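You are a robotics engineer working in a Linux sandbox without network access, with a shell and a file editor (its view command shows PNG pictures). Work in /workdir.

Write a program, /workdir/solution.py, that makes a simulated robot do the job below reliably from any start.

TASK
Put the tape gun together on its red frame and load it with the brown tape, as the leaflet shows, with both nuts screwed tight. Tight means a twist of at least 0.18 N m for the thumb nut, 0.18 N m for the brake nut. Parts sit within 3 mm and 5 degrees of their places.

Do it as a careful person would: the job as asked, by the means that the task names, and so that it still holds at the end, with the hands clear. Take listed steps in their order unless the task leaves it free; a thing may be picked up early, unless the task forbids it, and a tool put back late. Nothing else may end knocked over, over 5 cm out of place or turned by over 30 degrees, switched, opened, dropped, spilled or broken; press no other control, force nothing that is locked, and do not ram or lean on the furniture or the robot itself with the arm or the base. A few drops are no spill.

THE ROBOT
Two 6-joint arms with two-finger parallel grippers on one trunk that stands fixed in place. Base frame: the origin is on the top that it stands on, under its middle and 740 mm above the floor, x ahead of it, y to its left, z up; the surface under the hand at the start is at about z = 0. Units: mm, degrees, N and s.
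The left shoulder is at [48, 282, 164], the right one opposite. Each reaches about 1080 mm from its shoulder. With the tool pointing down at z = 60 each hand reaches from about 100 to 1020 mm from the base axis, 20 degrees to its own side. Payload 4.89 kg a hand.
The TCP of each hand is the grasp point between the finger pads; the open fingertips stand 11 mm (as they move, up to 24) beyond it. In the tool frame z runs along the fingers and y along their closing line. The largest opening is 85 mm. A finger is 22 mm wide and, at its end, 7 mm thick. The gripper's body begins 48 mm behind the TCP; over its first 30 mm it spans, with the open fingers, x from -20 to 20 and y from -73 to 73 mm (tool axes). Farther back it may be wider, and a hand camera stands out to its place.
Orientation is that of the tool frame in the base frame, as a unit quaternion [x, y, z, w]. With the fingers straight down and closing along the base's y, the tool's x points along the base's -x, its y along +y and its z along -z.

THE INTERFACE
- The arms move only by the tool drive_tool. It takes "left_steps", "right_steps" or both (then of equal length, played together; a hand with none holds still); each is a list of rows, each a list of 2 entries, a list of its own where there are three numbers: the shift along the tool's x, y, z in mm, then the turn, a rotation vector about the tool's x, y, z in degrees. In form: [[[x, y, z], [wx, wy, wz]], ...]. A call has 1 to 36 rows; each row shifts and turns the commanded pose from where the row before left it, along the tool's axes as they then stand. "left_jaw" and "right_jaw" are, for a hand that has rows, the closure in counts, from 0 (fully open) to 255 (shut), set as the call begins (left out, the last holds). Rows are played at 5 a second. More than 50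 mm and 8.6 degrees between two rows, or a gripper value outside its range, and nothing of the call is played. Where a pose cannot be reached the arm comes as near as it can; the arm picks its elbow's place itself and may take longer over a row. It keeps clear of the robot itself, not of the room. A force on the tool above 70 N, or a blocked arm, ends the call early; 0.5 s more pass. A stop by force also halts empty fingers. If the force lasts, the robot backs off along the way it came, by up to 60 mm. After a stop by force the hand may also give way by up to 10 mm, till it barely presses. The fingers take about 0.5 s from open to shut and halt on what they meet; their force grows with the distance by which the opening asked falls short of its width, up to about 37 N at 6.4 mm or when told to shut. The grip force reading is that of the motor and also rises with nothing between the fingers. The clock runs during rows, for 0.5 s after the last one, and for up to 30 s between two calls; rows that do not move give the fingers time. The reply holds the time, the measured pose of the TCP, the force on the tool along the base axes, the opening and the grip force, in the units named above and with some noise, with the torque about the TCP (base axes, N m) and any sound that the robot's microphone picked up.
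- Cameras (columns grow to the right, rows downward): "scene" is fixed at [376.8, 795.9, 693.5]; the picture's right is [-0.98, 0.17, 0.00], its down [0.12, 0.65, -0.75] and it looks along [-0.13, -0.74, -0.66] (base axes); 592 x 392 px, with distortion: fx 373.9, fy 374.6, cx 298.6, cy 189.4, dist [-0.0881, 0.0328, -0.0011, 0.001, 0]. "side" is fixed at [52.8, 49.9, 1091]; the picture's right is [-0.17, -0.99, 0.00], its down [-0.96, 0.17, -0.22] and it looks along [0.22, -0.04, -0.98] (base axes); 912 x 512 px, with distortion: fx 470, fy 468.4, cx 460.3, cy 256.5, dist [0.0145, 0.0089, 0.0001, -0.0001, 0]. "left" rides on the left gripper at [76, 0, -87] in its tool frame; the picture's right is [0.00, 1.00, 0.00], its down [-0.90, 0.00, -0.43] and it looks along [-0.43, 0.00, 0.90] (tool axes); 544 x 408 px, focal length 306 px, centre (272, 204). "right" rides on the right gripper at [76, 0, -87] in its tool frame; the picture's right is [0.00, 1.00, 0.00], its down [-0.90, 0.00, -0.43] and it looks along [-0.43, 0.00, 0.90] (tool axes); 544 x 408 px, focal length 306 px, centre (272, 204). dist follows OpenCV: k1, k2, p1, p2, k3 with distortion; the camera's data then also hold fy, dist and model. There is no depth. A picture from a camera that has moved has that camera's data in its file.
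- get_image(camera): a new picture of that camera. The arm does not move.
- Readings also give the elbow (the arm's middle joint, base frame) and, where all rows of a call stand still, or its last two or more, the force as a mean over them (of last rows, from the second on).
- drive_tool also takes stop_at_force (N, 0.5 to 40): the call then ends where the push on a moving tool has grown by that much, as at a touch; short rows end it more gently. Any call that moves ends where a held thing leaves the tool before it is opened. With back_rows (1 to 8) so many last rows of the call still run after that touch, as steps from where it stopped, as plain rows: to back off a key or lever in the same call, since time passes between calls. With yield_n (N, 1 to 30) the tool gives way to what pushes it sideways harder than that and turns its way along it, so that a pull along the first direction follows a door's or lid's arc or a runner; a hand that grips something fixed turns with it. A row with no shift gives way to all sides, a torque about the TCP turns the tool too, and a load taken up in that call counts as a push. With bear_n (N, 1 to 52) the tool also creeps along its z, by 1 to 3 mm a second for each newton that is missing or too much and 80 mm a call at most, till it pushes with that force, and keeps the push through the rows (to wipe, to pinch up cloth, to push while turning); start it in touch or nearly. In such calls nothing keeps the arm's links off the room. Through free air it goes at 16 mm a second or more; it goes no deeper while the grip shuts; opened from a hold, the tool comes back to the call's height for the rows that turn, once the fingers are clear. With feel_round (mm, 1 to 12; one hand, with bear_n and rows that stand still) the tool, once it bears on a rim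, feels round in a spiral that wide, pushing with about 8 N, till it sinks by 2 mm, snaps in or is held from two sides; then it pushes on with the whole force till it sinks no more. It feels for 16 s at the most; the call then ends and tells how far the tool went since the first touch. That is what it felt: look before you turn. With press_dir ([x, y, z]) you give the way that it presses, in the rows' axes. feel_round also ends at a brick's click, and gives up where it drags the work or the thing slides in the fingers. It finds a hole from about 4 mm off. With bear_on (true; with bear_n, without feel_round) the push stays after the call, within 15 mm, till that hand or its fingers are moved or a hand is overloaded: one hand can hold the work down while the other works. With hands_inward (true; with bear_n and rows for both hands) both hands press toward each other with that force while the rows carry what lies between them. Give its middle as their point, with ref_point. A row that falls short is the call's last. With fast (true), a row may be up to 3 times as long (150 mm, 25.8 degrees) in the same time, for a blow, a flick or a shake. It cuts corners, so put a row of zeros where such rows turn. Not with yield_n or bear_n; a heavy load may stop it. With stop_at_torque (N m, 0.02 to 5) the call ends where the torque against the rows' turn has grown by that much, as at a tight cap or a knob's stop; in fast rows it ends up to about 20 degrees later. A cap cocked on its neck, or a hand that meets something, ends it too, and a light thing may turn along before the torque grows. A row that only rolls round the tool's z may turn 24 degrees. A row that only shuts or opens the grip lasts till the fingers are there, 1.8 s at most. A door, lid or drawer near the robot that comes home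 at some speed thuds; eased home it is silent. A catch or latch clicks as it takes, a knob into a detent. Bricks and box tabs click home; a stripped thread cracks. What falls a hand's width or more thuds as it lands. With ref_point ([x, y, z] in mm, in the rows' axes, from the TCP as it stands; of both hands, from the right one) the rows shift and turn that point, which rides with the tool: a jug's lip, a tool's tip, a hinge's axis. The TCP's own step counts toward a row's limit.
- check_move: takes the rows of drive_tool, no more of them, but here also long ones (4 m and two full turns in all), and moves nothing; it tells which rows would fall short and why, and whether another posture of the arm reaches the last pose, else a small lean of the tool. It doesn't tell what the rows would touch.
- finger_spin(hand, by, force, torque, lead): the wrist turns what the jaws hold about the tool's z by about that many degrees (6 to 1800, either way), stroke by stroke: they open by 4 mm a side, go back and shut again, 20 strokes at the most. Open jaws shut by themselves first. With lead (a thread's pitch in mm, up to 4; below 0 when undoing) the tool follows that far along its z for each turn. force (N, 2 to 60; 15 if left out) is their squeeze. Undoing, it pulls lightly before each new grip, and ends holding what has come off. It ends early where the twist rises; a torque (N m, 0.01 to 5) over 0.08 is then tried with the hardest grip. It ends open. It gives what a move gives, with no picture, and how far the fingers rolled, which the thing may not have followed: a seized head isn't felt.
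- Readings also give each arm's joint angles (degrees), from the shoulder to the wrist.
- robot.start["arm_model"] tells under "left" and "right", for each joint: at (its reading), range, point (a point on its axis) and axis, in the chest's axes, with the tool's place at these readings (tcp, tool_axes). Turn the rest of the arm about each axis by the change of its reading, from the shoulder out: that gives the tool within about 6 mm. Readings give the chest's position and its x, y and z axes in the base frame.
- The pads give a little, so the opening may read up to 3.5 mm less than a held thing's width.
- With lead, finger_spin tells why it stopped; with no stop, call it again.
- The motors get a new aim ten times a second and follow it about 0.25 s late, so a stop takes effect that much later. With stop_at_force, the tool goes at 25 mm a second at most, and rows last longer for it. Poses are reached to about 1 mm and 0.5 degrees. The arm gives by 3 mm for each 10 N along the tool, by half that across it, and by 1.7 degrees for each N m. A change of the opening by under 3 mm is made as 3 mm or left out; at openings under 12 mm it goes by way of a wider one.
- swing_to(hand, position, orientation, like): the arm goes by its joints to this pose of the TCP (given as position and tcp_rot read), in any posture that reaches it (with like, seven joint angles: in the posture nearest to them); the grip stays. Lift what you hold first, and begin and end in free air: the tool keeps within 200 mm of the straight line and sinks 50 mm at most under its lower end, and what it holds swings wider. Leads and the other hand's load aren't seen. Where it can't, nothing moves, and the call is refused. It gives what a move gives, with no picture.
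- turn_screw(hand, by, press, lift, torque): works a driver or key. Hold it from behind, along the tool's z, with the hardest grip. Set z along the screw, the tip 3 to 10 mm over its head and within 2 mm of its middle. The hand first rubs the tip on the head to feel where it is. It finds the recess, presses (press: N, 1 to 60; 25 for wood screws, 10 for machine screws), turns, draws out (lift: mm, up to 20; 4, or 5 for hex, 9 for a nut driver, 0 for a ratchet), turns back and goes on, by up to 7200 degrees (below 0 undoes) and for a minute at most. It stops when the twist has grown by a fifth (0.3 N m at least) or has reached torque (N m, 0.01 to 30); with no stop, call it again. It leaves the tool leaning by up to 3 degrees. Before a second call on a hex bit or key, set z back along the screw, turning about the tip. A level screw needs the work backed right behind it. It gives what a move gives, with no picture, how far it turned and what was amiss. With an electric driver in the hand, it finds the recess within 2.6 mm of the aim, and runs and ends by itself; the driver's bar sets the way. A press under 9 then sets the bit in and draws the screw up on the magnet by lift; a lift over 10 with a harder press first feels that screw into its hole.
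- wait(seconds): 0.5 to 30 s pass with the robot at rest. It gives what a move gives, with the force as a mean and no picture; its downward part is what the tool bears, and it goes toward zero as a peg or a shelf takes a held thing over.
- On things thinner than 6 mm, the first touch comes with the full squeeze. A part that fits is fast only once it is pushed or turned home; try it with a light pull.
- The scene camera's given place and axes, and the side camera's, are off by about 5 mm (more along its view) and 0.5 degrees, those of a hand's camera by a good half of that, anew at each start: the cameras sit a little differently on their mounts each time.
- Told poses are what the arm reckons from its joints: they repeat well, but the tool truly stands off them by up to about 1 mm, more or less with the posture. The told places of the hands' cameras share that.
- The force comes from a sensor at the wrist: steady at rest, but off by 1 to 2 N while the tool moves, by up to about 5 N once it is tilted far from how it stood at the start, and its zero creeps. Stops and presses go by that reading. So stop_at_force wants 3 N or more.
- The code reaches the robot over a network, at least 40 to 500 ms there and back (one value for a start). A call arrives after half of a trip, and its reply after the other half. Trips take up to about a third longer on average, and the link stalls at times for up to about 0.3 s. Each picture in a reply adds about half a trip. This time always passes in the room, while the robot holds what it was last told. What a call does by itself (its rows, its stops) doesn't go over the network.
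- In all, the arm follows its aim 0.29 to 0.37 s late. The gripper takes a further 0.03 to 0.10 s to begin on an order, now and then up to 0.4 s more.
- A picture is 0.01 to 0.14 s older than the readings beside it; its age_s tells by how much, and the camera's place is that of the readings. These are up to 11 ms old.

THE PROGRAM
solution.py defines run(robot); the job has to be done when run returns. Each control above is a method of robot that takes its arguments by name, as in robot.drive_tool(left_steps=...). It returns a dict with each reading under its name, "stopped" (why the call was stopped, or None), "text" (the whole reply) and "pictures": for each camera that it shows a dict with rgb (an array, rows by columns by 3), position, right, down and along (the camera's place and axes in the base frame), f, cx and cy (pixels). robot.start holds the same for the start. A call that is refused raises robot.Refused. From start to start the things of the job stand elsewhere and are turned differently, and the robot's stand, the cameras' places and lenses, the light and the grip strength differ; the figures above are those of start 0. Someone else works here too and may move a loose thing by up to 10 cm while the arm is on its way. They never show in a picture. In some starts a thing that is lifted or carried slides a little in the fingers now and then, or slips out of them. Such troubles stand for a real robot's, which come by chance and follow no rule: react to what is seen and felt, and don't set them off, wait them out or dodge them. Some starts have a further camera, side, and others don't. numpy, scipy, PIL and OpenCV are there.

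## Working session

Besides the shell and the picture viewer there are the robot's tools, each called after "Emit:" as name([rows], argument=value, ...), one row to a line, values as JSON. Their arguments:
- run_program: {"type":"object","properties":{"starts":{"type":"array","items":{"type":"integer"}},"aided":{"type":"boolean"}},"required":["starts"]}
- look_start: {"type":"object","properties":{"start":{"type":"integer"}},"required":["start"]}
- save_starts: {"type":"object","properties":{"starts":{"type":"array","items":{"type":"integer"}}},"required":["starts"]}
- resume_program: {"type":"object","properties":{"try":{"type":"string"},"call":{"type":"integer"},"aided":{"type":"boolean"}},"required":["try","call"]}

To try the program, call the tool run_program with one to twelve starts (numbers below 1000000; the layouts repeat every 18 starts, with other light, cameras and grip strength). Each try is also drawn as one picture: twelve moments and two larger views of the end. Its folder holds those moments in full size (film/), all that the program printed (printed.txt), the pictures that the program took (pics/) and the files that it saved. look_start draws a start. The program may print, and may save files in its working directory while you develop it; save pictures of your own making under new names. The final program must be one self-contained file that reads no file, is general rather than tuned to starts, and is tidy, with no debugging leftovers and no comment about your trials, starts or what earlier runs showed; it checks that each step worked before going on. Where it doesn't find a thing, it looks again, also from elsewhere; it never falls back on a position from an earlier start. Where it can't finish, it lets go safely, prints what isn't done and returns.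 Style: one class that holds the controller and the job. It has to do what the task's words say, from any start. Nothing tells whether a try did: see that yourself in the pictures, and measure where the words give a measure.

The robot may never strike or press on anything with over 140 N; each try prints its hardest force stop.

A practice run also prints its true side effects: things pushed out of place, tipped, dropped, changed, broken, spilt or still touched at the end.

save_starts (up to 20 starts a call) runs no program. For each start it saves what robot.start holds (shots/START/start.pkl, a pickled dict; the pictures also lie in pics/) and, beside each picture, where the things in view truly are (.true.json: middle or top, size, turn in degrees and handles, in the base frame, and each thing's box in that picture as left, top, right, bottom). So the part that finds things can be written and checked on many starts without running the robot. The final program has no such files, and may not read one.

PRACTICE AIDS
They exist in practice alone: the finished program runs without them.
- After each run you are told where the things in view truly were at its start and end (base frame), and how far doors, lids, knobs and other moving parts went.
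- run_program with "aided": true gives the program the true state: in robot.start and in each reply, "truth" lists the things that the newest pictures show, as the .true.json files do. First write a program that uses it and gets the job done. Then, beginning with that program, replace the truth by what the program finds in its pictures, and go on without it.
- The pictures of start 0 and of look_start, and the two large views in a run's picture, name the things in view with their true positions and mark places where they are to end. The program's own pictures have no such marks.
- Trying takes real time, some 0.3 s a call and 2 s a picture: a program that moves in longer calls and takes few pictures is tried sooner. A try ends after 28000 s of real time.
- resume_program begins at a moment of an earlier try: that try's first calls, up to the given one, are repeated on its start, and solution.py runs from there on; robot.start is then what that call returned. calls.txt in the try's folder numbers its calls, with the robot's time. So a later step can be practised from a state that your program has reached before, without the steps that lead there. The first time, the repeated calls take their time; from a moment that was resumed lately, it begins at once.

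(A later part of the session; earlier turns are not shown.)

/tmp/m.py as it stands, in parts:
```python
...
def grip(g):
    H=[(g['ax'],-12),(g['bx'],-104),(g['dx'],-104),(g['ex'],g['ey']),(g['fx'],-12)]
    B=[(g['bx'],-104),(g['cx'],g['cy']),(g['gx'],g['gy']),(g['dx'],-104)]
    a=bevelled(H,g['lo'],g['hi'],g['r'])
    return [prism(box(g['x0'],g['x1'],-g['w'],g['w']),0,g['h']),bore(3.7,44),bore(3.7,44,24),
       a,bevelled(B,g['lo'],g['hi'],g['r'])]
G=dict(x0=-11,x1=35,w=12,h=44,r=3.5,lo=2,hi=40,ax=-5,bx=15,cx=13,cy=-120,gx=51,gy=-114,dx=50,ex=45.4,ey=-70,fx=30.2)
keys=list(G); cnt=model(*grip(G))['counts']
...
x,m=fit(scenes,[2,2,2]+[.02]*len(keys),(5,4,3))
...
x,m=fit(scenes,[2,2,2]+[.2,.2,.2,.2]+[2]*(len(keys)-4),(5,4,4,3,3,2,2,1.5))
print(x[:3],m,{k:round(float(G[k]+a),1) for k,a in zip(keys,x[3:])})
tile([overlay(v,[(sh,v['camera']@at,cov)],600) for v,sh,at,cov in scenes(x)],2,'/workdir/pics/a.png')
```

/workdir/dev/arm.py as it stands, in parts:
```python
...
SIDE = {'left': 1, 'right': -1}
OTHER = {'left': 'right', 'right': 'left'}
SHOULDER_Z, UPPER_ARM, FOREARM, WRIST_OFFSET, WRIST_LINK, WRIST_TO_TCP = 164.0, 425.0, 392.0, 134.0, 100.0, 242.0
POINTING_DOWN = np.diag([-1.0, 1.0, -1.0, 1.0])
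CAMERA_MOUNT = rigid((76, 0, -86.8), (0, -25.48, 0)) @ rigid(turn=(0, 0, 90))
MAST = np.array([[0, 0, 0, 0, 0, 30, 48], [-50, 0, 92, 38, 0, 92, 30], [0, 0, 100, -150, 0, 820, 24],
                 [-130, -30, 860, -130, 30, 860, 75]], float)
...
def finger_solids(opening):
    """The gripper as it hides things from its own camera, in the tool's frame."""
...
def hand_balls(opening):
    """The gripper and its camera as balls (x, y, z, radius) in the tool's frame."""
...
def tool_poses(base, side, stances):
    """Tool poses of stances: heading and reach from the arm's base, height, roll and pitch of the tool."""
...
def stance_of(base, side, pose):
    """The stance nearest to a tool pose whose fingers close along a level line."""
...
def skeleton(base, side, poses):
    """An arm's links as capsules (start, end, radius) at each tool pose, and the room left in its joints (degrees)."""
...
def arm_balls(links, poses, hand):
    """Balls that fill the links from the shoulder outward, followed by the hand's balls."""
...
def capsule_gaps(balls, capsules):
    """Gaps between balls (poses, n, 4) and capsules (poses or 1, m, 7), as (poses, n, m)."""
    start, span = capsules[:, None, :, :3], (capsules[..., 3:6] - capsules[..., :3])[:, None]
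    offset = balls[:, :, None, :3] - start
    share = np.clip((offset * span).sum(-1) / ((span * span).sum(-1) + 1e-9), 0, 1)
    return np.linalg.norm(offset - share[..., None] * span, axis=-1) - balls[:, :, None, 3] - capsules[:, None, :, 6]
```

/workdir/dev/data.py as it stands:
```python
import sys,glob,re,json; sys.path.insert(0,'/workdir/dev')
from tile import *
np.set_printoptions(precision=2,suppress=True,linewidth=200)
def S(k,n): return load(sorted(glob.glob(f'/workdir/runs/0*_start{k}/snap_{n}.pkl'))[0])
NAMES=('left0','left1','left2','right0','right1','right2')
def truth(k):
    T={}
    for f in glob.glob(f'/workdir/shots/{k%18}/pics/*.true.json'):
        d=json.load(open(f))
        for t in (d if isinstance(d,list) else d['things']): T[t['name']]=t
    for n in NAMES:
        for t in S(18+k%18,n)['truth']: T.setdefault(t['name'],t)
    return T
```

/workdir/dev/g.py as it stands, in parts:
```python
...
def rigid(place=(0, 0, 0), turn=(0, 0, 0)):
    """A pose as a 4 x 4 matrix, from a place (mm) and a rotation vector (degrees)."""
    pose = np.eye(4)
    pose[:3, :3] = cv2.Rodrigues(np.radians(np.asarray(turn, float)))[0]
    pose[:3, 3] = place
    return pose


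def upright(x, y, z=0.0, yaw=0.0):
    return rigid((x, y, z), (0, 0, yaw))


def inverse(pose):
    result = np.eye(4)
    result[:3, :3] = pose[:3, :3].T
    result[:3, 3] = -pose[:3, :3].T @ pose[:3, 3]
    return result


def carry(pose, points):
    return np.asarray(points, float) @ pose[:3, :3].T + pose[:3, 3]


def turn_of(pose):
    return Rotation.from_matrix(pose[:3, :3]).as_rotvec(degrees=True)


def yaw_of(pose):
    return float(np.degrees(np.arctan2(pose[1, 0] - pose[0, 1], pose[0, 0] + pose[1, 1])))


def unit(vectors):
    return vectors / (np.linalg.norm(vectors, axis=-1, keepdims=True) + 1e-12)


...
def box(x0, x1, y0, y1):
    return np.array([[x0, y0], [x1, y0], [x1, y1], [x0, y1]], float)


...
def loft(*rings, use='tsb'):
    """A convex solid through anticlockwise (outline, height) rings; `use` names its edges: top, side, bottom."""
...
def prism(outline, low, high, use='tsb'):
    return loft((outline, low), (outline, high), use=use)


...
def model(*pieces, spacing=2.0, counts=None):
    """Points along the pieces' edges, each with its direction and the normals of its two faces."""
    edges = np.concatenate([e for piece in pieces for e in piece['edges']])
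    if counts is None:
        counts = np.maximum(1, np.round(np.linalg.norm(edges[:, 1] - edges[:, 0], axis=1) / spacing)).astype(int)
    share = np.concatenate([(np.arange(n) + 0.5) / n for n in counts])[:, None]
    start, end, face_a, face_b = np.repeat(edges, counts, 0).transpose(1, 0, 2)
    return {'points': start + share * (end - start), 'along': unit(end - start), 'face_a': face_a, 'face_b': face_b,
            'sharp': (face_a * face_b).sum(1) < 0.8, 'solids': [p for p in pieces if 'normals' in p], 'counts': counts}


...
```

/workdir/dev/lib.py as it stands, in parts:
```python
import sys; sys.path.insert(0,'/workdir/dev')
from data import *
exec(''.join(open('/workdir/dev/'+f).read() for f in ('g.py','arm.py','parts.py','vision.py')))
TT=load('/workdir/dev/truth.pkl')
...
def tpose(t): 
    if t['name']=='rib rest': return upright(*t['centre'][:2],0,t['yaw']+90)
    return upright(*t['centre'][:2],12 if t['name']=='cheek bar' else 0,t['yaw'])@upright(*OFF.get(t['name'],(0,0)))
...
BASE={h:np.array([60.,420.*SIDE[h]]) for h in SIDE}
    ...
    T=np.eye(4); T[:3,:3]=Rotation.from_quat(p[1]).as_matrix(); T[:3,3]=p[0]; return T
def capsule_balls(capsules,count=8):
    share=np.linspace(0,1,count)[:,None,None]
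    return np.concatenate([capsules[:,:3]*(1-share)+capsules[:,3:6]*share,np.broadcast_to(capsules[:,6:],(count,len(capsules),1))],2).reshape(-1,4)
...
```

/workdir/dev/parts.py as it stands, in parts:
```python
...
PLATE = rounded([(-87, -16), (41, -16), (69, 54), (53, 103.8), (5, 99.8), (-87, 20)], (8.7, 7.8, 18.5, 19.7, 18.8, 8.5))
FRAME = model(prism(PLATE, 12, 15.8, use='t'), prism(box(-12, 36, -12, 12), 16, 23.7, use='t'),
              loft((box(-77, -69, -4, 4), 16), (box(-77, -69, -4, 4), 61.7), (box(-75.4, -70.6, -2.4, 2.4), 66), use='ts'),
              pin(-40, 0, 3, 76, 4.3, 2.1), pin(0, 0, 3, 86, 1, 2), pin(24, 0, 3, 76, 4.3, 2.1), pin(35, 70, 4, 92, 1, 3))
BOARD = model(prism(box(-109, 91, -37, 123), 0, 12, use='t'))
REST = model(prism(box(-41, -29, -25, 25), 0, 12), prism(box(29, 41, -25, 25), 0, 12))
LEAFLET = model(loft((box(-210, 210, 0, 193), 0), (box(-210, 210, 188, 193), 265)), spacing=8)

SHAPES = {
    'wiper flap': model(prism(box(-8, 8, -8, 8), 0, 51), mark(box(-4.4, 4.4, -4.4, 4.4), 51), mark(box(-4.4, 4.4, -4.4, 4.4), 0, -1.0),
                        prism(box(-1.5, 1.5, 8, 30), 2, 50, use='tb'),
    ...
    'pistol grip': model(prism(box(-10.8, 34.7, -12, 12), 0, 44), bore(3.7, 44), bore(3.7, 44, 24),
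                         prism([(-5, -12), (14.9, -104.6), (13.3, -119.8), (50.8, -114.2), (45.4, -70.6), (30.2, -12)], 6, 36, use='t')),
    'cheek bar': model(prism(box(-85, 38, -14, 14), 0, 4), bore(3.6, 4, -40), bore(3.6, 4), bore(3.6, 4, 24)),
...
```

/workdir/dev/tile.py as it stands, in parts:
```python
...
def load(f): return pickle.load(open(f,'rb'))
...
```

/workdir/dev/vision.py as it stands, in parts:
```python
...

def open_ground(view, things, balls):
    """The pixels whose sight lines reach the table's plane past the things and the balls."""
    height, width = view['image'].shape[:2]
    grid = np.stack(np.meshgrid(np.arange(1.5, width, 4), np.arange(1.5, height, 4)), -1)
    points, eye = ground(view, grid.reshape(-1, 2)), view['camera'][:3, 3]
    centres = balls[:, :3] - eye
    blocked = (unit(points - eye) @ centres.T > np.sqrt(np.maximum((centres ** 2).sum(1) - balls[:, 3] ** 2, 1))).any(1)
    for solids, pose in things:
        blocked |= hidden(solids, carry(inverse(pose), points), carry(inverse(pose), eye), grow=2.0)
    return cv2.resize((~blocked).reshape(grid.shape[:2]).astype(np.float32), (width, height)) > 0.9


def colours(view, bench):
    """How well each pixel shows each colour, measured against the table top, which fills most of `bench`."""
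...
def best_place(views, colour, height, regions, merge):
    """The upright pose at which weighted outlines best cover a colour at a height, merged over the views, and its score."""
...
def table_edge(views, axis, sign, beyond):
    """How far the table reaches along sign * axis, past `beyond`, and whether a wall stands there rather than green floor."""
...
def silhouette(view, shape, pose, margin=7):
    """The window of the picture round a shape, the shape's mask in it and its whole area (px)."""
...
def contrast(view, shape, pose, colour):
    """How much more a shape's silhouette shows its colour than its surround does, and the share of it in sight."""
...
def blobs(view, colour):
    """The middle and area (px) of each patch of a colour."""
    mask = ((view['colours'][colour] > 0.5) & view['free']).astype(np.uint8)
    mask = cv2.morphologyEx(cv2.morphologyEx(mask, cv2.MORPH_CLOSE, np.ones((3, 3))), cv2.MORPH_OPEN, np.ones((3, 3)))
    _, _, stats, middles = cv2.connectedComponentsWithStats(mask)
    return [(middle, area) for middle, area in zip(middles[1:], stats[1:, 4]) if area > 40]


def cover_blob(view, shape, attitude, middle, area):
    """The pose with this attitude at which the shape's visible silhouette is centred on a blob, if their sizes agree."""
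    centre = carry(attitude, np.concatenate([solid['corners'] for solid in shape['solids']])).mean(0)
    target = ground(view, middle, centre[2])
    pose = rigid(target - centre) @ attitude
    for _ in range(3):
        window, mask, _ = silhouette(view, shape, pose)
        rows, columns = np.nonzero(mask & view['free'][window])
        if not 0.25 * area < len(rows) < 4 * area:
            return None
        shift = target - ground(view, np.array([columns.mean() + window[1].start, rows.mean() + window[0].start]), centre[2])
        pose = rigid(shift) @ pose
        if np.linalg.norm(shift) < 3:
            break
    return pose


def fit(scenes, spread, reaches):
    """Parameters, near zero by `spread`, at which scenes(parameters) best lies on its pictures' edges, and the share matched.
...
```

View /workdir/pics/a.png

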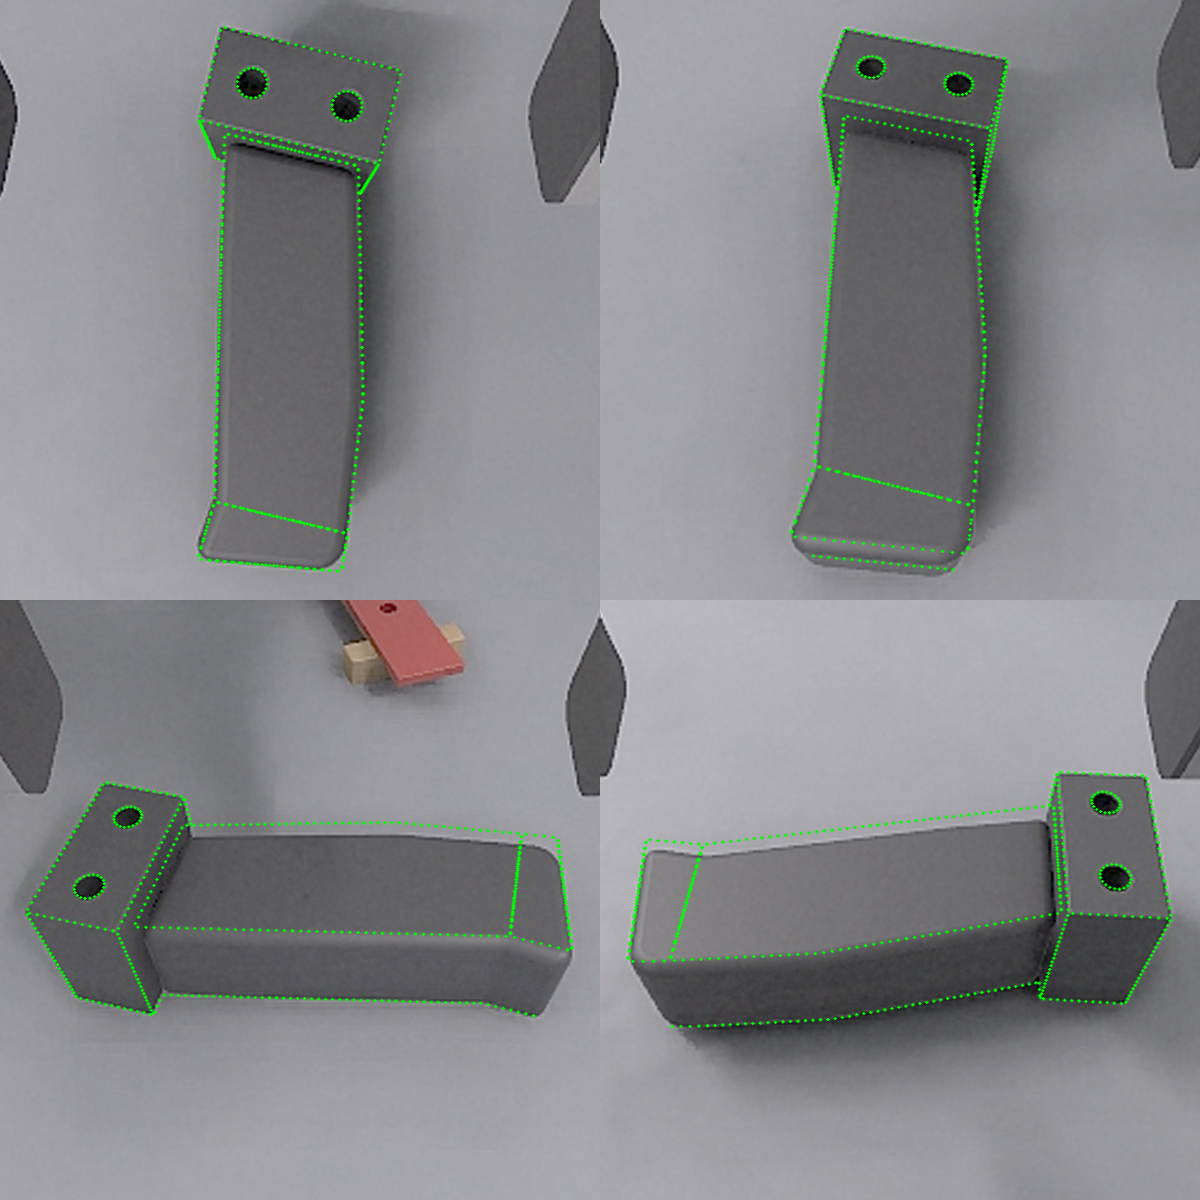

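```bash
cd /workdir; python3 - <<'E'
s=open('/tmp/m.py').read()
s=s.replace("H=[(g['ax'],-12),(g['bx'],-104),(g['dx'],-104),(g['ex'],g['ey']),(g['fx'],-12)]","H=[(g['ax'],-8),(g['bx'],-117.5),(g['hx'],-116),(g['dx'],-110),(g['ex'],g['ey']),(g['fx'],-8)]")
s=s.replace("B=[(g['bx'],-104),(g['cx'],g['cy']),(g['gx'],g['gy']),(g['dx'],-104)]","B=[(g['bx']-2.3,-103),(g['cx'],g['cy']),(g['gx'],g['gy']),(40,-100)]")
s=s.replace("r=3.5,lo=2,hi=40,ax=-5,bx=15,cx=13,cy=-120,gx=51,gy=-114,dx=50,ex=45.4,ey=-70,fx=30.2","r=3.5,lo=0,hi=33,ax=-5.5,bx=17.6,hx=46,cx=13.5,cy=-119.5,gx=44,gy=-115.5,dx=50.5,ex=45.7,ey=-70,fx=29.5")
open('/tmp/m.py','w').write(s)
E
sed -i 's/\[(sh,v\[.camera.\]@at,cov)\],600)/[(sh,v["camera"]@at,cov)],400)/; s/in scenes(x)\],2,/in scenes(x)],4,/' /tmp/m.py; python3 /tmp/m.py
```

```text
[ 0.69 -0.16 -0.39] 0.5154320987654321
[-0.11  0.03  0.64] 0.8115593016255268 {'x0': -10.6, 'x1': 35.0, 'w': 11.8, 'h': 43.5, 'r': 0.3, 'lo': 2.5, 'hi': 31.6, 'ax': -6.3, 'bx': 17.3, 'hx': 48.0, 'cx': 12.3, 'cy': -121.6, 'gx': 44.9, 'gy': -116.7, 'dx': 47.4, 'ex': 46.6, 'ey': -70.5, 'fx': 30.1}
```

View /workdir/pics/a.png

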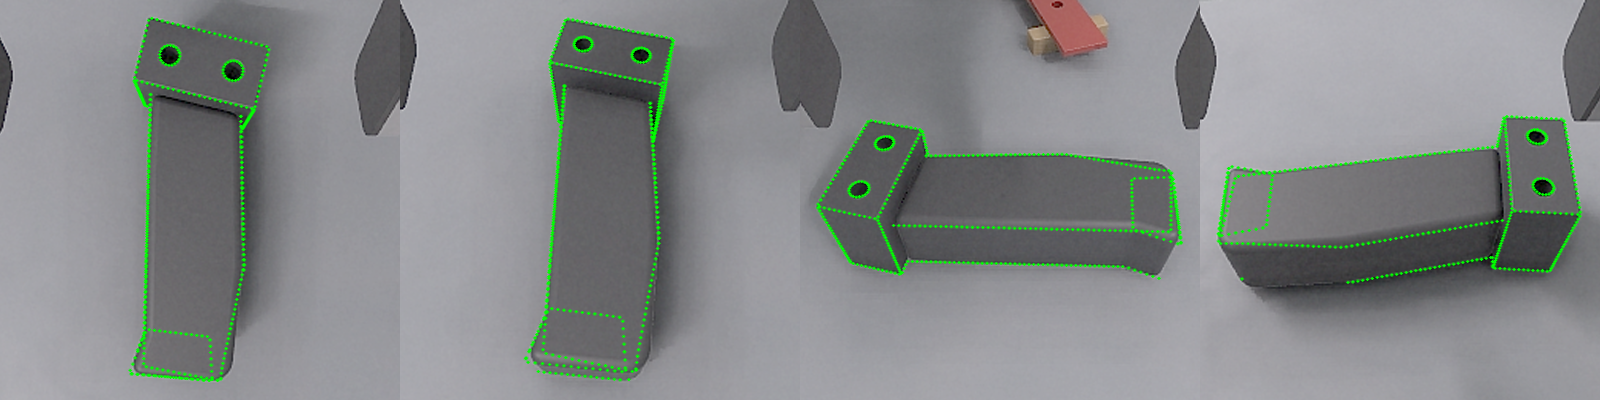

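```bash
cd /workdir; cat dev/e5.py | head -60; ls /tmp/*.py; grep -l "capsule_gaps" /tmp/*.py; sed -n 1,12p runs/008_start0/calls.txt | cut -c1-200; grep -A6 "^spin" runs/008_start0/printed.txt | cut -c1-420 | head -12
```

```text
import pickle
class X:
    def __init__(s,robot):
        s.r=robot; s.last=robot.start; s.base={h:np.array(robot.start['arm_model'][h]['point'][0][:2]) for h in SIDE}
        s.aim={h:s.pose(h) for h in SIDE}
    def pose(s,h):
        T=np.eye(4); T[:3,:3]=Rotation.from_quat(s.last[h+'_tcp_rot']).as_matrix(); T[:3,3]=s.last[h+'_position']; return T
    def rows(s,a,poses):
        out=[]
        for p in poses:
            d=inverse(a)@p; out.append([d[:3,3].tolist(),turn_of(d).tolist()]); a=p
        return out
    def line(s,h,a,b,k=1):
        n=int(np.ceil(max(np.hypot(np.radians(b[0]-a[0])*(max(a[1],b[1])+60),np.linalg.norm((b-a)[1:3]))/42,(abs(b[0]-a[0]+b[3]-a[3])+abs(b[4]-a[4]))/7.5,abs(b[0]-a[0])/7.5,1)/k))
        return tool_poses(s.base[h],SIDE[h],a+np.linspace(0,1,n+1)[1:,None]*(b-a))
    def go(s,h,st):
        P=s.line(h,stance_of(s.base[h],SIDE[h],s.aim[h]),np.array(st,float)); rows=s.rows(s.aim[h],P)+[[[0,0,0],[0,0,0]]]
        while rows:
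            s.last=s.r.drive_tool(**{h+'_steps':rows[:36]}); rows=rows[36:]
        s.aim[h]=P[-1]; e=s.pose(h)@inverse(P[-1]); L,room=skeleton(s.base[h],SIDE[h],s.pose(h)[None])
        print(h,st,'err',s.pose(h)[:3,3]-P[-1][:3,3],turn_of(e),s.last['stopped'],s.last[h+'_joint angles'],s.last[h+'_elbow'],L[0,2,3:6],room)
def run(robot):
    np.set_printoptions(precision=2,suppress=True,linewidth=170)
    x=X(robot); rng=np.random.default_rng(0); data=[]
    x.go('right',[0,330,450,0,0]); x.go('left',[0,330,450,0,0])
    for k in range(10): x.go('left',[-20,400,300-k*10,0,0])
    H=hand_balls(85)
    for park in ([0,330,450,0,0],[0,200,680,0,0],[75,200,680,0,0]):
        x.go('right',park); x.go('left',[-20,400,300,0,0])
        Lr,_=skeleton(x.base['right'],-1,x.pose('right')[None]); Br=arm_balls(Lr,x.pose('right')[None],H)[0,34:]
        caps=np.r_[Lr[0],np.c_[Br[:,:3],Br]]
        S=rng.uniform([-110,100,20,-165,0],[30,800,200,165,0],(20000,5)); S[::3,4]=rng.uniform(-25,25,len(S[::3]))
        G=[];
        for i in range(0,len(S),1000):
            P=tool_poses(x.base['left'],1,S[i:i+1000]); L,room=skeleton(x.base['left'],1,P); B=arm_balls(L,P,H)
            G.append(np.c_[capsule_gaps(B[:,27:],L[:,:3]).min((1,2)),capsule_gaps(B,MAST[None]).min((1,2)),capsule_gaps(B,caps[None]).min((1,2)),room,P[:,0,3]])
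        G=np.concatenate(G)
        for c in ((0,1,2) if park[2]==450 else (2,)):
            oth=np.delete(G[:,:3],c,1).min(1)
            idx=np.flatnonzero((G[:,c]>-15)&(G[:,c]<45)&(oth>50)&(G[:,3]>0)&(G[:,4]>30))[:110]
            for i in idx:
                a=stance_of(x.base['left'],1,x.aim['left']); hi=S[i].copy(); hi[2]=max(hi[2],60); 
                if c==0: hi[1]+=100
                elif c==1: hi[0]+=15 if S[i,0]>-75 else 0; hi[2]+=60
                else: hi[1]-=90; hi[0]+=6
                P=np.r_[x.line('left',a,hi,3),x.line('left',hi,S[i],3)]
                t=robot.check_move(left_steps=x.rows(x.aim['left'],P))['text']
                data.append((park,c,S[i],P,G[i],t,caps))
    pickle.dump(data,open('cm.pkl','wb'))
/tmp/a.py
/tmp/m.py
/tmp/v.py
1 2.2 s drive_tool
2 4.4 s drive_tool
3 7.2 s drive_tool
4 7.4 s get_image
5 9.7 s drive_tool
6 11.7 s drive_tool
7 14.2 s drive_tool
8 14.3 s get_image
9 15.8 s drive_tool
10 18.1 s drive_tool
11 18.2 s get_image
12 20.8 s drive_tool
spin     right [337.8, -7.9, 104.1] err [0. 0. 0.] [0. 0. 0.] F [-0.1, 0.1, -0.9] T [-0.02, -0.03, 0.01] w 41.6 0.0 t 207.3 None
       ['fingers rolled: 920.0', 'strokes: 6']
   above seat 2.0999999999999943
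spin     right [337.7, -7.5, 100.8] err [0. 0. 0.] [0. 0. 0.] F [-0.1, 0.4, -0.2] T [-0.05, -0.03, 0.02] w 41.3 0.0 t 270.2 None
       ['fingers rolled: 900.0', 'strokes: 6']
   above seat -1.2000000000000028
spin     right [337.7, -8.1, 99.9] err [0. 0. 0.] [0. 0. 0.] F [-0.3, -0.1, -0.1] T [0.02, -0.05, 0.0] w 40.5 0.2 t 306.3 the twist at the wrist rose to the torque asked for
       ['fingers rolled: 304.0', 'strokes: 4', 'stopped: the twist at the wrist rose to the torque asked for']
   above seat -2.0999999999999943
dz       right [337.4, -6.6, 189.9] err [ 0.01  0.8  -0.1 ] [0. 0. 0.] F [-0.2, 0.5, -0.7] T [-0.08, -0.04, 0.01] w 40.5 0.2 t 308.6 None
       ["right joints allow a turn about the tool's z of: [90.0, -250.0]"]
===== tape hub
```

```bash
cd /workdir; python3 - <<'E'
s=open('dev/parts.py').read()
s=s.replace("""FRAME = model(prism(PLATE""","""FRAME = model(prism(PLATE""")
s=s.replace("""prism([(-5, -12), (14.9, -104.6), (13.3, -119.8), (50.8, -114.2), (45.4, -70.6), (30.2, -12)], 6, 36, use='t')),""","""prism([(-5.2, -11.5), (17.6, -119), (50.3, -114), (46, -70), (30.5, -11.5)], 1.5, 31.5)),""")
s=s.replace("""BOARD = model(prism(box(-109, 91, -37, 123), 0, 12, use='t'))
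REST = model(prism(box(-41, -29, -25, 25), 0, 12), prism(box(29, 41, -25, 25), 0, 12))
LEAFLET = model(loft((box(-210, 210, 0, 193), 0), (box(-210, 210, 188, 193), 265)), spacing=8)

SHAPES = {
""","""BOARD = box(-109, 91, -37, 123)

SHAPES = {
    'frame': FRAME,
    'board': model(prism(BOARD, 0, 12, use='t')),
    'rest': model(prism(box(-64.5, -52.5, -25, 25), 0, 12), prism(box(5.5, 17.5, -25, 25), 0, 12)),
    'leaflet': model(loft((box(-210, 210, 0, 193), 0), (box(-210, 210, 188, 193), 265)), spacing=8),
""")
s+='''
# In the leaflet's order. seat: the part's place on the frame; pin: the height of what it goes onto; repeat: the turn after
# which it looks the same; grasp: x, y, height of the fingertips, closing direction and width; lead: its thread's pitch.
ROUND = 15
PARTS = {
    'wiper flap': dict(colour='blue', seat=(-73, 0, 16), pin=66, repeat=360, grasp=(0, 0, 22, 0, 16)),
    'pressure roller': dict(colour='black', seat=(-40, 0, 16), pin=76, repeat=ROUND, grasp=(0, 0, 22, 0, 28)),
    'pistol grip': dict(colour='black', seat=(0, 0, 24), pin=86, repeat=360, grasp=(21, -48, 6, 12.5, 39)),
    'cheek bar': dict(colour='red', seat=(0, 0, 68), pin=86, repeat=360, grasp=(-22, 0, -7, 90, 28)),
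    'thumb nut': dict(colour='black', seat=(0, 0, 72), pin=86, repeat=ROUND, grasp=(0, 0, 3, 0, 28), lead=1.0),
    'tape hub': dict(colour='white', seat=(35, 70, 16), pin=92, repeat=90, grasp=(0, 0, 26, 45, 27)),
    'parcel tape': dict(colour='brown', seat=(35, 70, 19), pin=92, repeat=ROUND, grasp=(43.4, 0, 22, 0, 11.5)),
    'brake disc': dict(colour='yellow', seat=(35, 70, 68), pin=92, repeat=ROUND, grasp=(0, 0, 1.5, 0, 32)),
    'brake nut': dict(colour='green', seat=(35, 70, 78), pin=92, repeat=ROUND, grasp=(0, 0, 3, 0, 36), lead=1.25),
}
'''
open('dev/parts.py','w').write(s)
s=open('dev/g.py').read()
s=s.replace("""    return {'points': start + share * (end - start), 'along': unit(end - start), 'face_a': face_a, 'face_b': face_b,
            'sharp': (face_a * face_b).sum(1) < 0.8, 'solids': [p for p in pieces if 'normals' in p], 'counts': counts}
""","""    solids = [piece for piece in pieces if 'normals' in piece]
    corners = np.concatenate([solid['corners'] for solid in solids])
    centre = (corners.min(0) + corners.max(0)) / 2
    return {'points': start + share * (end - start), 'along': unit(end - start), 'face_a': face_a, 'face_b': face_b,
            'sharp': (face_a * face_b).sum(1) < 0.8, 'solids': solids, 'corners': corners, 'centre': centre,
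            'radius': np.linalg.norm(corners - centre, axis=1).max(), 'counts': counts}


def shape_gaps(shape, pose, balls):
    \"\"\"The gap from each ball (x, y, z, radius) to a shape, or 40 mm if it is wider.\"\"\"
    centres, gaps = carry(inverse(pose), balls[..., :3]), np.full(balls.shape[:-1], 40.0)
    near = np.linalg.norm(centres - shape['centre'], axis=-1) - balls[..., 3] < shape['radius'] + 40
    outside = [(centres[near] @ solid['normals'].T - solid['offsets']).max(1) for solid in shape['solids']]
    gaps[near] = np.minimum(np.min(outside, 0) - balls[near][:, 3], 40)
    return gaps
""")
s=s.replace("""def unit(vectors):""","""def tilt_of(pose):
    return float(np.degrees(np.arccos(np.clip(pose[2, 2], -1, 1))))


def raised(pose, height):
    return rigid((0, 0, height)) @ pose


def apart(pose, other):
    \"\"\"The distance (mm) and the angle (degrees) between two poses.\"\"\"
    step = inverse(pose) @ other
    return np.linalg.norm(step[:3, 3]), np.linalg.norm(turn_of(step))


def eased(rows):
    \"\"\"Shares of a way for a move that starts and ends gently and is no faster than one of so many even rows.\"\"\"
    shares = np.linspace(0, 1, int(1.5 * rows) + 2)[1:]
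    return shares ** 2 * (3 - 2 * shares)


def straight(start, end, step, gently=True):
    \"\"\"Poses along the line between two poses, at most `step` mm apart.\"\"\"
    way, (distance, angle) = inverse(start) @ end, apart(start, end)
    rows = max(distance / step, angle / 5)
    shares = eased(rows) if gently else np.linspace(0, 1, int(rows) + 2)[1:]
    return [start @ rigid(share * way[:3, 3], share * turn_of(way)) for share in shares]


def unit(vectors):""")
open('dev/g.py','w').write(s)
s=open('dev/vision.py').read()
s=s.replace("centre = carry(attitude, np.concatenate([solid['corners'] for solid in shape['solids']])).mean(0)","centre = carry(attitude, shape['centre'])")
open('dev/vision.py','w').write(s)
s=open('dev/arm.py').read()
s+='''

def arm_capsules(base, side, pose):
    """A whole arm at a tool pose as capsules."""
    hand = [np.r_[carry(pose, [start, end]).ravel(), radius]
            for start, end, radius in (((0, 0, -95), (0, 0, -35), 70), ((40, 0, -105), (81, 0, -99), 27))]
    return np.concatenate([skeleton(base, side, pose[None])[0][0], hand])


def capsule_balls(capsules):
    share = np.linspace(0, 1, 9)[:, None, None]
    return (capsules[:, [0, 1, 2, 6]] * (1 - share) + capsules[:, 3:] * share).reshape(-1, 4)


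def stance_path(base, side, corners, step):
    """Tool poses through stances, about `step` mm apart, slowing at each corner."""
    stances = []
    for start, end in zip(corners, corners[1:]):
        heading, reach, height, roll, pitch = change = end - start
        distance = np.linalg.norm([np.radians(heading) * (max(start[1], end[1]) + 60), reach, height])
        rows = max(distance / step, max(abs(heading + roll) + abs(pitch), abs(heading)) * 5.5 / step)
        stances += [start + share * change for share in eased(rows)] if rows > 0.02 or not stances else []
    return tool_poses(base, side, stances)
'''
open('dev/arm.py','w').write(s)
E
cat > dev/job.py <<'E'


# ---------------------------------------------------------------- the job

HOME = np.array([0.0, 330.0, 450.0, 0.0, 0.0])
PARKS = [np.array([heading, reach, height, 0.0, 0.0]) for reach, height in ((330, 450), (200, 680), (380, 620))
         for heading in range(-90, 91, 15)]
# Stances from which the left hand's camera takes in the table; the right hand's are their mirror images.
OUTLOOKS = np.array([(-3, 337, 450, 3, 0), (-2, 376, 450, 2, 25), (-31, 477, 450, 31, 15), (-50, 330, 450, 50, 25),
                     (-10, 350, 400, -50, 20), (-20, 400, 400, 90, 10), (-50, 450, 420, -20, 25), (-10, 380, 400, -110, 10)], float)
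CARRY_HEIGHT = 66.0
ON_TABLE, ON_PIN, ANYHOW = (8, 8, 0.4, 0.1, 0.1, 12), (1, 1, 3, 1.5, 1.5, 4), (6, 6, 5, 8, 8, 10)


class TapeGunJob:
    """Finds the parts with the hand cameras and stacks them on the frame, one hand at a time."""

    def __init__(self, robot):
        self.robot, self.reply = robot, robot.start
        self.base = {hand: np.array(robot.start['arm_model'][hand]['point'][0][:2], float) for hand in SIDE}
        self.aim = {hand: self.tool(hand) for hand in SIDE}
        self.mount = dict.fromkeys(SIDE, CAMERA_MOUNT)
        self.places = {}        # poses of the things that stand somewhere known
        self.edges = []         # the table's edges: axis, sign, distance and whether a wall stands there
        self.load = {}          # for a hand that holds a part: its name and its pose in the tool's frame
        self.barred = []        # hands and tool poses that proved unreachable
        self.done = []
        self.random = np.random.default_rng(0)

    # ------------------------------------------------------------ driving

    def tool(self, hand):
        pose = rigid(self.reply[hand + '_position'])
        pose[:3, :3] = Rotation.from_quat(self.reply[hand + '_tcp_rot']).as_matrix()
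        return pose

    def opening(self, hand):
        return self.reply[hand + '_grip_width']

    def rows(self, hand, poses):
        steps = [inverse(before) @ after for before, after in zip([self.aim[hand], *poses], poses)]
        return {hand + '_steps': [[step[:3, 3].tolist(), turn_of(step).tolist()] for step in steps]}

    def reachable(self, hand, poses):
        chosen = np.unique(np.linspace(0, len(poses) - 1, 36).round().astype(int))
        return 'every row is in reach' in self.robot.check_move(**self.rows(hand, [poses[k] for k in chosen]))['text']

    def drive(self, hand, poses, **options):
        """Drives through poses and tells whether the hand came to the last one."""
        poses = [*poses, poses[-1]]
        for chunk in np.array_split(poses, -(-len(poses) // 36)):
            self.reply = self.robot.drive_tool(**self.rows(hand, list(chunk)), **options)
            miss, (distance, angle) = inverse(chunk[-1]) @ self.tool(hand), apart(chunk[-1], self.tool(hand))
            share = 1.0 if self.reply['stopped'] or distance > 1.2 or angle > 0.7 else 0.3
            self.aim[hand] = chunk[-1] @ rigid(share * miss[:3, 3], share * turn_of(miss))
            if hand in self.load and self.opening(hand) < PARTS[self.load[hand][0]]['grasp'][4] / 2:
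                del self.load[hand]
                raise RuntimeError('it slipped out of the fingers')
            if self.reply['stopped'] or distance > 6:
                return False
        return True

    def move(self, hand, pose, step=20):
        """Goes straight through free air to a pose."""
        for _ in range(2):
            if not self.drive(hand, straight(self.aim[hand], pose, step)):
                raise RuntimeError('the hand was held up')
            if apart(self.tool(hand), pose)[0] < 1.2:
                break

    def lower(self, hand, pose, force=8):
        """Goes slowly toward a pose until the hand feels a touch, and tells how far above the pose it ended."""
        self.drive(hand, straight(self.aim[hand], pose, 3, gently=False), stop_at_force=force)
        return self.tool(hand)[2, 3] - pose[2, 3]

    def jaws(self, hand, opening):
        counts = np.interp(opening, (0, 10.5, 21.3, 31.3, 42.4, 64.5, 85.3), (255, 224, 192, 160, 128, 64, 0))
        self.drive(hand, [self.aim[hand]] * 5, **{hand + '_jaw': int(round(counts))})

    # ------------------------------------------------------------ keeping clear

    def bulk(self, hand, poses, opening, loaded=False):
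        """The arm's links, the room in its joints and balls that fill the arm and, if so asked, its load."""
        links, room = skeleton(self.base[hand], SIDE[hand], poses)
        balls = hand_balls(opening)
        if loaded and hand in self.load:
            name, held = self.load[hand]
            points = carry(held, SHAPES[name]['points'][::5])
            balls = np.concatenate([balls, np.c_[points, np.zeros(len(points))]])
        return links, room, arm_balls(links, poses, balls)

    def room(self, hand, links, room, balls):
        """What the arm has to spare, at each pose, toward itself, the robot's fixed parts, the walls and the leaflet."""
        foot = np.r_[self.base[OTHER[hand]], 0, self.base[OTHER[hand]], SHOULDER_Z, 66]
        spare = [3 * room, capsule_gaps(balls[:, 27:], links[:, :3]).min((1, 2)) - 30,
                 capsule_gaps(balls, MAST[None]).min((1, 2)) - 10, capsule_gaps(balls, foot[None, None]).min((1, 2)) - 22,
                 (balls[:, :FIRST_HAND_BALL, 2] - balls[:, :FIRST_HAND_BALL, 3]).min(1) - 60]
        spare += [(distance - sign * balls[..., axis] - balls[..., 3]).min(1) - 22 for axis, sign, distance, wall in self.edges if wall]
        if 'leaflet' in self.places:
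            spare.append(2 * (shape_gaps(SHAPES['leaflet'], self.places['leaflet'], balls).min(1) - 14))
        return np.min(spare, 0)

    def gaps(self, balls, ignore=()):
        """The gap, at each pose, from the wrist, the hand and its load to the things on the table."""
        return np.min([np.full(len(balls), 40.0)] + [shape_gaps(SHAPES[name], pose, balls[:, 23:]).min(1)
                                                     for name, pose in self.places.items() if name not in ignore], 0)

    def gap_between_arms(self, hand, balls, other_pose):
        other = OTHER[hand]
        return capsule_gaps(balls, arm_capsules(self.base[other], SIDE[other], other_pose)[None]).min((1, 2))

    def ways(self, start, goal):
        """Corner stances of ways between two stances, the plainest first."""
        def at(stance, height):
            return np.r_[stance[:2], height, stance[3:]]

        top = max(start[2], goal[2])
        yield [start, goal]
        for height in (top, top + 25, top + 60, top + 130, max(top, 450)):
            yield [start, at(start, height), at(goal, height), goal]
        for spread in np.linspace(0.2, 2, 120):
            via = (start + goal) / 2 + spread * self.random.normal(0, (20, 90, 0, 30, 8))
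            via[2] = top + spread * self.random.uniform(-50, 150)
            yield [start, at(start, max(start[2], via[2]) if self.random.random() < 0.5 else start[2]), via,
                   at(goal, max(goal[2], via[2]) if self.random.random() < 0.5 else goal[2]), goal]

    def travel(self, hand, pose):
        """Takes a hand to a pose by a way that keeps clear of everything known."""
        base, side, refusals = self.base[hand], SIDE[hand], 0
        for corners in self.ways(stance_of(base, side, self.aim[hand]), stance_of(base, side, pose)):
            poses = stance_path(base, side, corners, 28 if hand in self.load else 40)
            links, room, balls = self.bulk(hand, poses, self.opening(hand), loaded=True)
            spare = np.min([self.room(hand, links, room, balls), 3 * (self.gaps(balls) - 12),
                            self.gap_between_arms(hand, balls, self.tool(OTHER[hand])) - 24,
                            3 * ((balls[..., 2] - balls[..., 3]).min(1) - CARRY_HEIGHT + 6)], 0)
            gone = np.r_[0, np.linalg.norm(np.diff(poses[:, :3, 3], axis=0), axis=1).cumsum()]
            wanted = np.minimum(0, np.minimum(spare[0] + gone / 3, spare[-1] + (gone[-1] - gone) / 3) - 3)
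            if (spare < wanted).any():
                continue
            if self.reachable(hand, poses):
                if not self.drive(hand, list(poses)):
                    raise RuntimeError('the arm was held up on its way')
                if apart(self.tool(hand), pose) > (1.2,):
                    self.move(hand, pose)
                return
            refusals += 1
            if refusals > 8:
                break
        self.barred.append((hand, pose))
        raise RuntimeError('there is no clear way')

    def parks(self, hand, poses):
        """Poses at which the other hand leaves this one room at the poses, the best first."""
        other, present = OTHER[hand], self.tool(OTHER[hand])
        spots = tool_poses(self.base[other], SIDE[other], PARKS)
        spots = [*spots[self.room(other, *self.bulk(other, spots, 85)) > 5], *[present] * int(present[2, 3] > 400)]
        balls = self.bulk(hand, np.array(poses), 60)[2]
        gaps = [self.gap_between_arms(hand, balls, spot).min() for spot in spots]
        worth = [min(gap, 70) - apart(present, spot)[0] / 40 for gap, spot in zip(gaps, spots)]
        return [spots[k] for k in np.argsort(worth)[::-1] if gaps[k] > 26]

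    def make_room(self, hand, poses):
        other = OTHER[hand]
        for spot in self.parks(hand, poses)[:4]:
            try:
                return self.travel(other, spot) if apart(self.tool(other), spot)[0] > 5 else None
            except RuntimeError:
                continue
        raise RuntimeError('the other arm cannot make room')

    # ------------------------------------------------------------ seeing

    def look(self, hand):
        self.reply = self.robot.wait(seconds=0.5)
        picture = self.robot.get_image(camera=hand)['pictures'][hand]
        tool = self.tool(hand)
        told = Rotation.from_matrix(np.array([picture['right'], picture['down'], picture['along']]).T)
        tool[:3, :3] = told.as_matrix() @ CAMERA_MOUNT[:3, :3].T
        view = {'rgb': picture['rgb'], 'image': cv2.GaussianBlur(picture['rgb'].astype(np.float32), (0, 0), 0.6) / 50,
                'focal': picture['f'], 'centre': np.array([picture['cx'], picture['cy']]) - 0.5,
                'hand': hand, 'tool': tool, 'fingers': finger_solids(self.opening(hand))}
        own, other = (arm_capsules(self.base[side], SIDE[side], self.tool(side)) for side in (hand, OTHER[hand]))
        feet = [(*base, 0, 78) for base in self.base.values()]
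        view['robot'] = np.r_[capsule_balls(np.r_[own[:6], other, MAST]), feet] + (0, 0, 0, 6)
        return self.read(view)

    def read(self, view):
        """Adds to a view its camera's pose, the pixels that show the table's top or things on it, and their colours."""
        view['camera'] = view['tool'] @ self.mount[view['hand']]
        things = [(view['fingers'], view['tool'])]
        things += [(SHAPES['leaflet']['solids'], self.places['leaflet'])] if 'leaflet' in self.places else []
        view['free'] = open_ground(view, things, view['robot'], self.edges)
        view['colours'] = colours(view, view['free'])
        return view

    def covers(self, view, name):
        """The things that may hide a thing in a view, as solids and poses in the camera's frame."""
        seen = inverse(view['camera'])
        things = {other: pose for other, pose in self.places.items() if other not in (name, 'board', 'rest', 'leaflet')}
        things.update((other, view['tool'] @ held) for hand, (other, held) in self.load.items() if other != name)
        return [(view['fingers'], seen @ view['tool'])] + [(SHAPES[other]['solids'], seen @ pose) for other, pose in things.items()]

    def unmasked(self, view, name):
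        """A view less the pixels that other known things of a part's colour take up."""
        free = view['free'].copy()
        for other, pose in self.places.items():
            if other != name and COLOURS.get(other) == COLOURS[name]:
                window, mask, _ = silhouette(view, SHAPES[other], pose)
                free[window] &= cv2.dilate(mask, np.ones((5, 5))) == 0 if mask.size else True
        return {**view, 'free': free}

    def refine(self, name, views, pose, spread, reaches=(6, 4, 3, 2, 1.5), axes=np.eye(4)):
        """A thing's pose fitted to its edges in the views, and the share of them that matches."""
        pivot = axes.copy()
        pivot[:3, 3] = carry(pose, SHAPES[name]['centre'])
        sights = [(view, inverse(view['camera']), self.covers(view, name)) for view in views]

        def moved(values):
            return pivot @ rigid(values[:3], values[3:]) @ inverse(pivot) @ pose

        def scenes(values):
            return [(view, SHAPES[name], seen @ moved(values), covers) for view, seen, covers in sights]

        values, matched = fit(scenes, spread, reaches)
        return moved(values), matched

    def colour_score(self, name, views, pose):
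        contrasts, shares = np.array([contrast(view, SHAPES[name], pose, COLOURS[name]) for view in views]).T
        return float(contrasts @ shares / (shares.sum() + 0.1))

    def attitudes(self, name):
        """The ways in which a part may lie on the table."""
        repeat = PARTS[name]['repeat']
        heights = (12, 0) if name == 'cheek bar' else (0,)
        return [upright(0, 0, height, yaw) for height in heights for yaw in range(0, repeat, 15)]

    def is_vacant(self, name, pose):
        """Whether a part at this pose would be on the table and take up no other thing's room."""
        middle = np.r_[carry(pose, SHAPES[name]['centre']), 0.0]
        return (all(sign * middle[axis] < distance for axis, sign, distance, _ in self.edges) and
                all(shape_gaps(SHAPES[other], place, middle[None])[0] > 1 for other, place in self.places.items() if other != name))

    def find(self, name, views):
        """The likeliest pose of a loose part in the views and its score, which is about 1.7 at best."""
        shape, views, guesses = SHAPES[name], [self.unmasked(view, name) for view in views], []
        for view in views:
            for middle, area in blobs(view, COLOURS[name]):
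                poses = [cover_blob(view, shape, attitude, middle, area) for attitude in self.attitudes(name)]
                poses = [pose for pose in poses if pose is not None and self.is_vacant(name, pose)]
                guesses += sorted(poses, key=lambda pose: -contrast(view, shape, pose, COLOURS[name])[0])[:6]
        distinct = []
        for pose in sorted(guesses, key=lambda pose: -self.colour_score(name, views, pose)):
            if len(distinct) < 7 and all(np.abs(carry(pose - other, shape['corners'])).max() > 6 for other in distinct):
                distinct.append(pose)
        return self.best_fit(name, views, distinct, ON_TABLE)

    def best_fit(self, name, views, guesses, spread):
        fits = [self.refine(name, views, pose, spread) for pose in guesses]
        scored = [(pose, matched + self.colour_score(name, views, pose)) for pose, matched in fits]
        return max(scored, key=lambda item: item[1], default=(None, 0.0))
E
python3 - <<'E'
s=open('/workdir/dev/vision.py').read()
s=s.replace('''def open_ground(view, things, balls):
    """The pixels whose sight lines reach the table's plane past the things and the balls."""''','''def open_ground(view, things, balls, edges):
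    """The pixels whose sight lines reach the table within its edges, past the things and the balls."""''')
s=s.replace("""    for solids, pose in things:
        blocked |=""","""    for axis, sign, distance, _ in edges:
        blocked |= sign * points[:, axis] > distance - 8
    for solids, pose in things:
        blocked |=""")
open('/workdir/dev/vision.py','w').write(s)
s=open('/workdir/dev/parts.py').read()
s+="COLOURS = {'frame': 'red', 'board': 'brown', 'rest': 'brown', **{name: part['colour'] for name, part in PARTS.items()}}\n"
open('/workdir/dev/parts.py','w').write(s)
s=open('/workdir/dev/arm.py').read()
s=s.replace("POINTING_DOWN = ","FIRST_HAND_BALL = 34\nPOINTING_DOWN = ",1)
open('/workdir/dev/arm.py','w').write(s)
s=open('/workdir/dev/lib.py').read()
s=s.replace("'vision.py')","'vision.py','job.py')")
a=s.index('def capsule_balls'); b=s.index('PAL=')
s=s[:a]+s[b:]+'''
class Stub:
    class Refused(Exception): pass
    def __init__(s):
        s.start={'arm_model':{h:{'point':[[*BASE[h],0]]} for h in SIDE}}
        for h in SIDE: s.start.update({h+'_position':[390,286*SIDE[h],450],h+'_tcp_rot':[0,1,0,0],h+'_grip_width':85})
    def wait(s,**k): return s.r
    def get_image(s,camera): return {'pictures':{camera:s.d}}
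def see(job,d,h):
    s=job.robot; s.d=d; s.r={}
    for g in SIDE: s.r.update({g+'_position':d['pose'][g][0],g+'_tcp_rot':d['pose'][g][1],g+'_grip_width':d['width']})
    return job.look(h)
'''
open('/workdir/dev/lib.py','w').write(s)
E
cat > /tmp/m.py <<'E'
import sys,time; sys.path.insert(0,'/workdir/dev')
from lib import *
for k in range(18,36):
    t=time.time(); j=TapeGunJob(Stub()); T=TT[k%18]
    V=[see(j,S(k,n),n[:-1]) for n in NAMES]
    F,s=best_place(V,'red',16,[(PLATE,1),(BOARD,-1)],np.ma.mean)
    L,s2=best_place(V,'any',0,[(box(-210,210,0,50),1),(box(-210,210,-14,-2),-.5),(box(210,240,0,25),-.4),(box(-240,-210,0,25),-.4)],np.ma.min)
    j.places['leaflet']=L; V=[j.read(v) for v in V]
    j.edges=[(a,sg,*table_edge(V,a,sg,sg*F[a,3]+150)) for a,sg in ((0,1),(1,1),(1,-1))]
    V=[j.read(v) for v in V]
    F,m=j.refine('frame',V,F,ON_TABLE); j.places['frame']=j.places['board']=F
    o=f'{k} F{m:.2f} {apart(F,tpose(T["tape gun frame"]))[0]:.0f} '+''.join('W' if e[3] else '-' for e in j.edges)
    for n in sorted(PARTS,key=lambda n:-SHAPES[n]['radius']):
        p,sc=j.find(n,V)
        if p is None: o+=' | none'; continue
        j.places[n]=p; e=inverse(tpose(T[n]))@p; r=PARTS[n]['repeat']; y=(yaw_of(e)+r/2)%r-r/2 if r>15 else 0; d=np.linalg.norm(e[:3,3])
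        o+=f' |{n.split()[1][:4]} {sc:.1f} {d:.0f}'+(f' {y:.0f}' if r>15 else '')+('!!' if d>9 or abs(y)>6 else '')
    print(o,round(time.time()-t))
E
python3 /tmp/m.py
```

```text
18 F0.63 4 W-W |grip 1.0 16 -3!! |bar 1.5 4 0 |tape 1.4 2 |hub 1.6 3 -1 |flap 1.5 3 1 |roll 1.0 14!! |nut 1.3 2 |disc 1.2 3 |nut 1.4 1 10
19 F0.56 5 W-W |grip 1.3 11 -1!! |bar 1.3 2 -3 |tape 1.5 4 |hub 1.5 5 0 |flap 1.3 4 0 |roll 1.4 5 |nut 1.3 3 |disc 1.4 4 |nut 1.4 4 9
20 F0.61 4 W-W |grip 0.9 23 -4!! |bar 1.6 4 1 |tape 1.4 2 |hub 1.5 2 -0 |flap 1.5 4 1 |roll 1.1 6 |nut 1.3 5 |disc 1.3 5 |nut 1.0 4 10
21 F0.64 3 W-W |grip 1.1 8 2 |bar 1.5 4 0 |tape 1.3 4 |hub 1.4 3 -0 |flap 1.3 4 0 |roll 1.5 3 |nut 1.4 3 |disc 1.5 7 |nut 1.3 4 10
22 F0.57 3 W-W |grip 1.0 113 -172!! |bar 1.6 3 -0 |tape 1.7 5 |hub 1.4 5 0 |flap 1.2 3 -1 |roll 1.4 4 |nut 1.5 5 |disc 1.4 5 |nut 1.3 3 10
23 F0.63 4 W-W |grip 1.0 26 2!! |bar 1.5 2 -0 |tape 1.5 3 |hub 1.6 4 -1 |flap 1.4 2 -2 |roll 1.6 3 |nut 1.4 3 |disc 1.4 4 |nut 1.2 3 10
24 F0.59 7 W-W |grip 0.9 18 -0!! |bar 1.4 12 -0!! |tape 1.6 5 |hub 1.5 7 -0 |flap 1.3 2 1 |roll 1.1 7 |nut 1.3 6 |disc 1.5 5 |nut 1.4 5 9
25 F0.52 3 W-W |grip 1.1 5 -1 |bar 1.4 1 -0 |tape 1.4 3 |hub 1.4 4 0 |flap 1.1 3 -4 |roll 1.3 5 |nut 1.1 4 |disc 1.4 4 |nut 1.2 7 9
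26 F0.57 4 W-W |grip 1.2 4 0 |bar 1.5 13 1!! |tape 1.4 5 |hub 1.6 4 -0 |flap 1.2 2 1 |roll 1.3 2 |nut 1.4 4 |disc 1.4 3 |nut 1.3 2 9
27 F0.66 0 W-W |grip 1.1 1 -5 |bar 1.5 47 -179!! |tape 1.7 1 |hub 1.6 1 0 |flap 1.4 1 1 |roll 1.1 10!! |nut 1.5 1 |disc 1.5 1 |nut 1.3 1 9
28 F0.73 2 W-W |grip 1.0 132 -176!! |bar 1.8 2 -0 |tape 1.7 2 |hub 1.7 2 -0 |flap 1.4 2 0 |roll 1.5 2 |nut 1.5 2 |disc 1.4 1 |nut 1.4 2 9
29 F0.57 7 W-W |grip 1.0 418 150!! |bar 1.4 13 0!! |tape 1.6 6 |hub 1.5 4 -0 |flap 1.3 3 1 |roll 1.0 489!! |nut 1.4 7 |disc 1.4 7 |nut 0.9 284!! 10
30 F0.57 1 W-W |grip 1.2 5 1 |bar 1.5 1 -0 |tape 1.7 1 |hub 1.6 2 -0 |flap 1.4 1 0 |roll 1.3 2 |nut 1.5 1 |disc 1.4 1 |nut 1.5 2 9
31 F0.72 3 W-W |grip 1.0 9 -1!! |bar 1.6 2 -0 |tape 1.5 1 |hub 1.7 2 -1 |flap 1.4 2 1 |roll 1.4 1 |nut 1.4 2 |disc 1.5 1 |nut 1.4 1 10
32 F0.56 5 W-W |grip 0.9 117 -171!! |bar 1.4 4 0 |tape 1.7 3 |hub 1.7 3 -0 |flap 1.4 5 2 |roll 1.2 3 |nut 1.4 5 |disc 1.7 2 |nut 1.4 4 9
33 F0.61 3 W-W |grip 1.0 110 -180!! |bar 1.6 4 1 |tape 1.4 3 |hub 1.6 1 -1 |flap 1.2 6 2 |roll 1.0 180!! |nut 1.3 3 |disc 1.5 3 |nut 1.2 181!! 9
34 F0.73 5 W-W |grip 0.8 30 13!! |bar 1.5 10 -1!! |tape 1.5 1 |hub 1.6 3 1 |flap 1.4 3 -1 |roll 1.0 402!! |nut 1.4 4 |disc 1.5 3 |nut 1.3 3 10
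35 F0.58 3 W-W |grip 0.9 799 -5!! |bar 1.3 2 -2 |tape 1.5 2 |hub 1.7 3 -0 |flap 1.2 3 2 |roll 1.6 3 |nut 1.4 3 |disc 1.4 3 |nut 1.2 2 9
```

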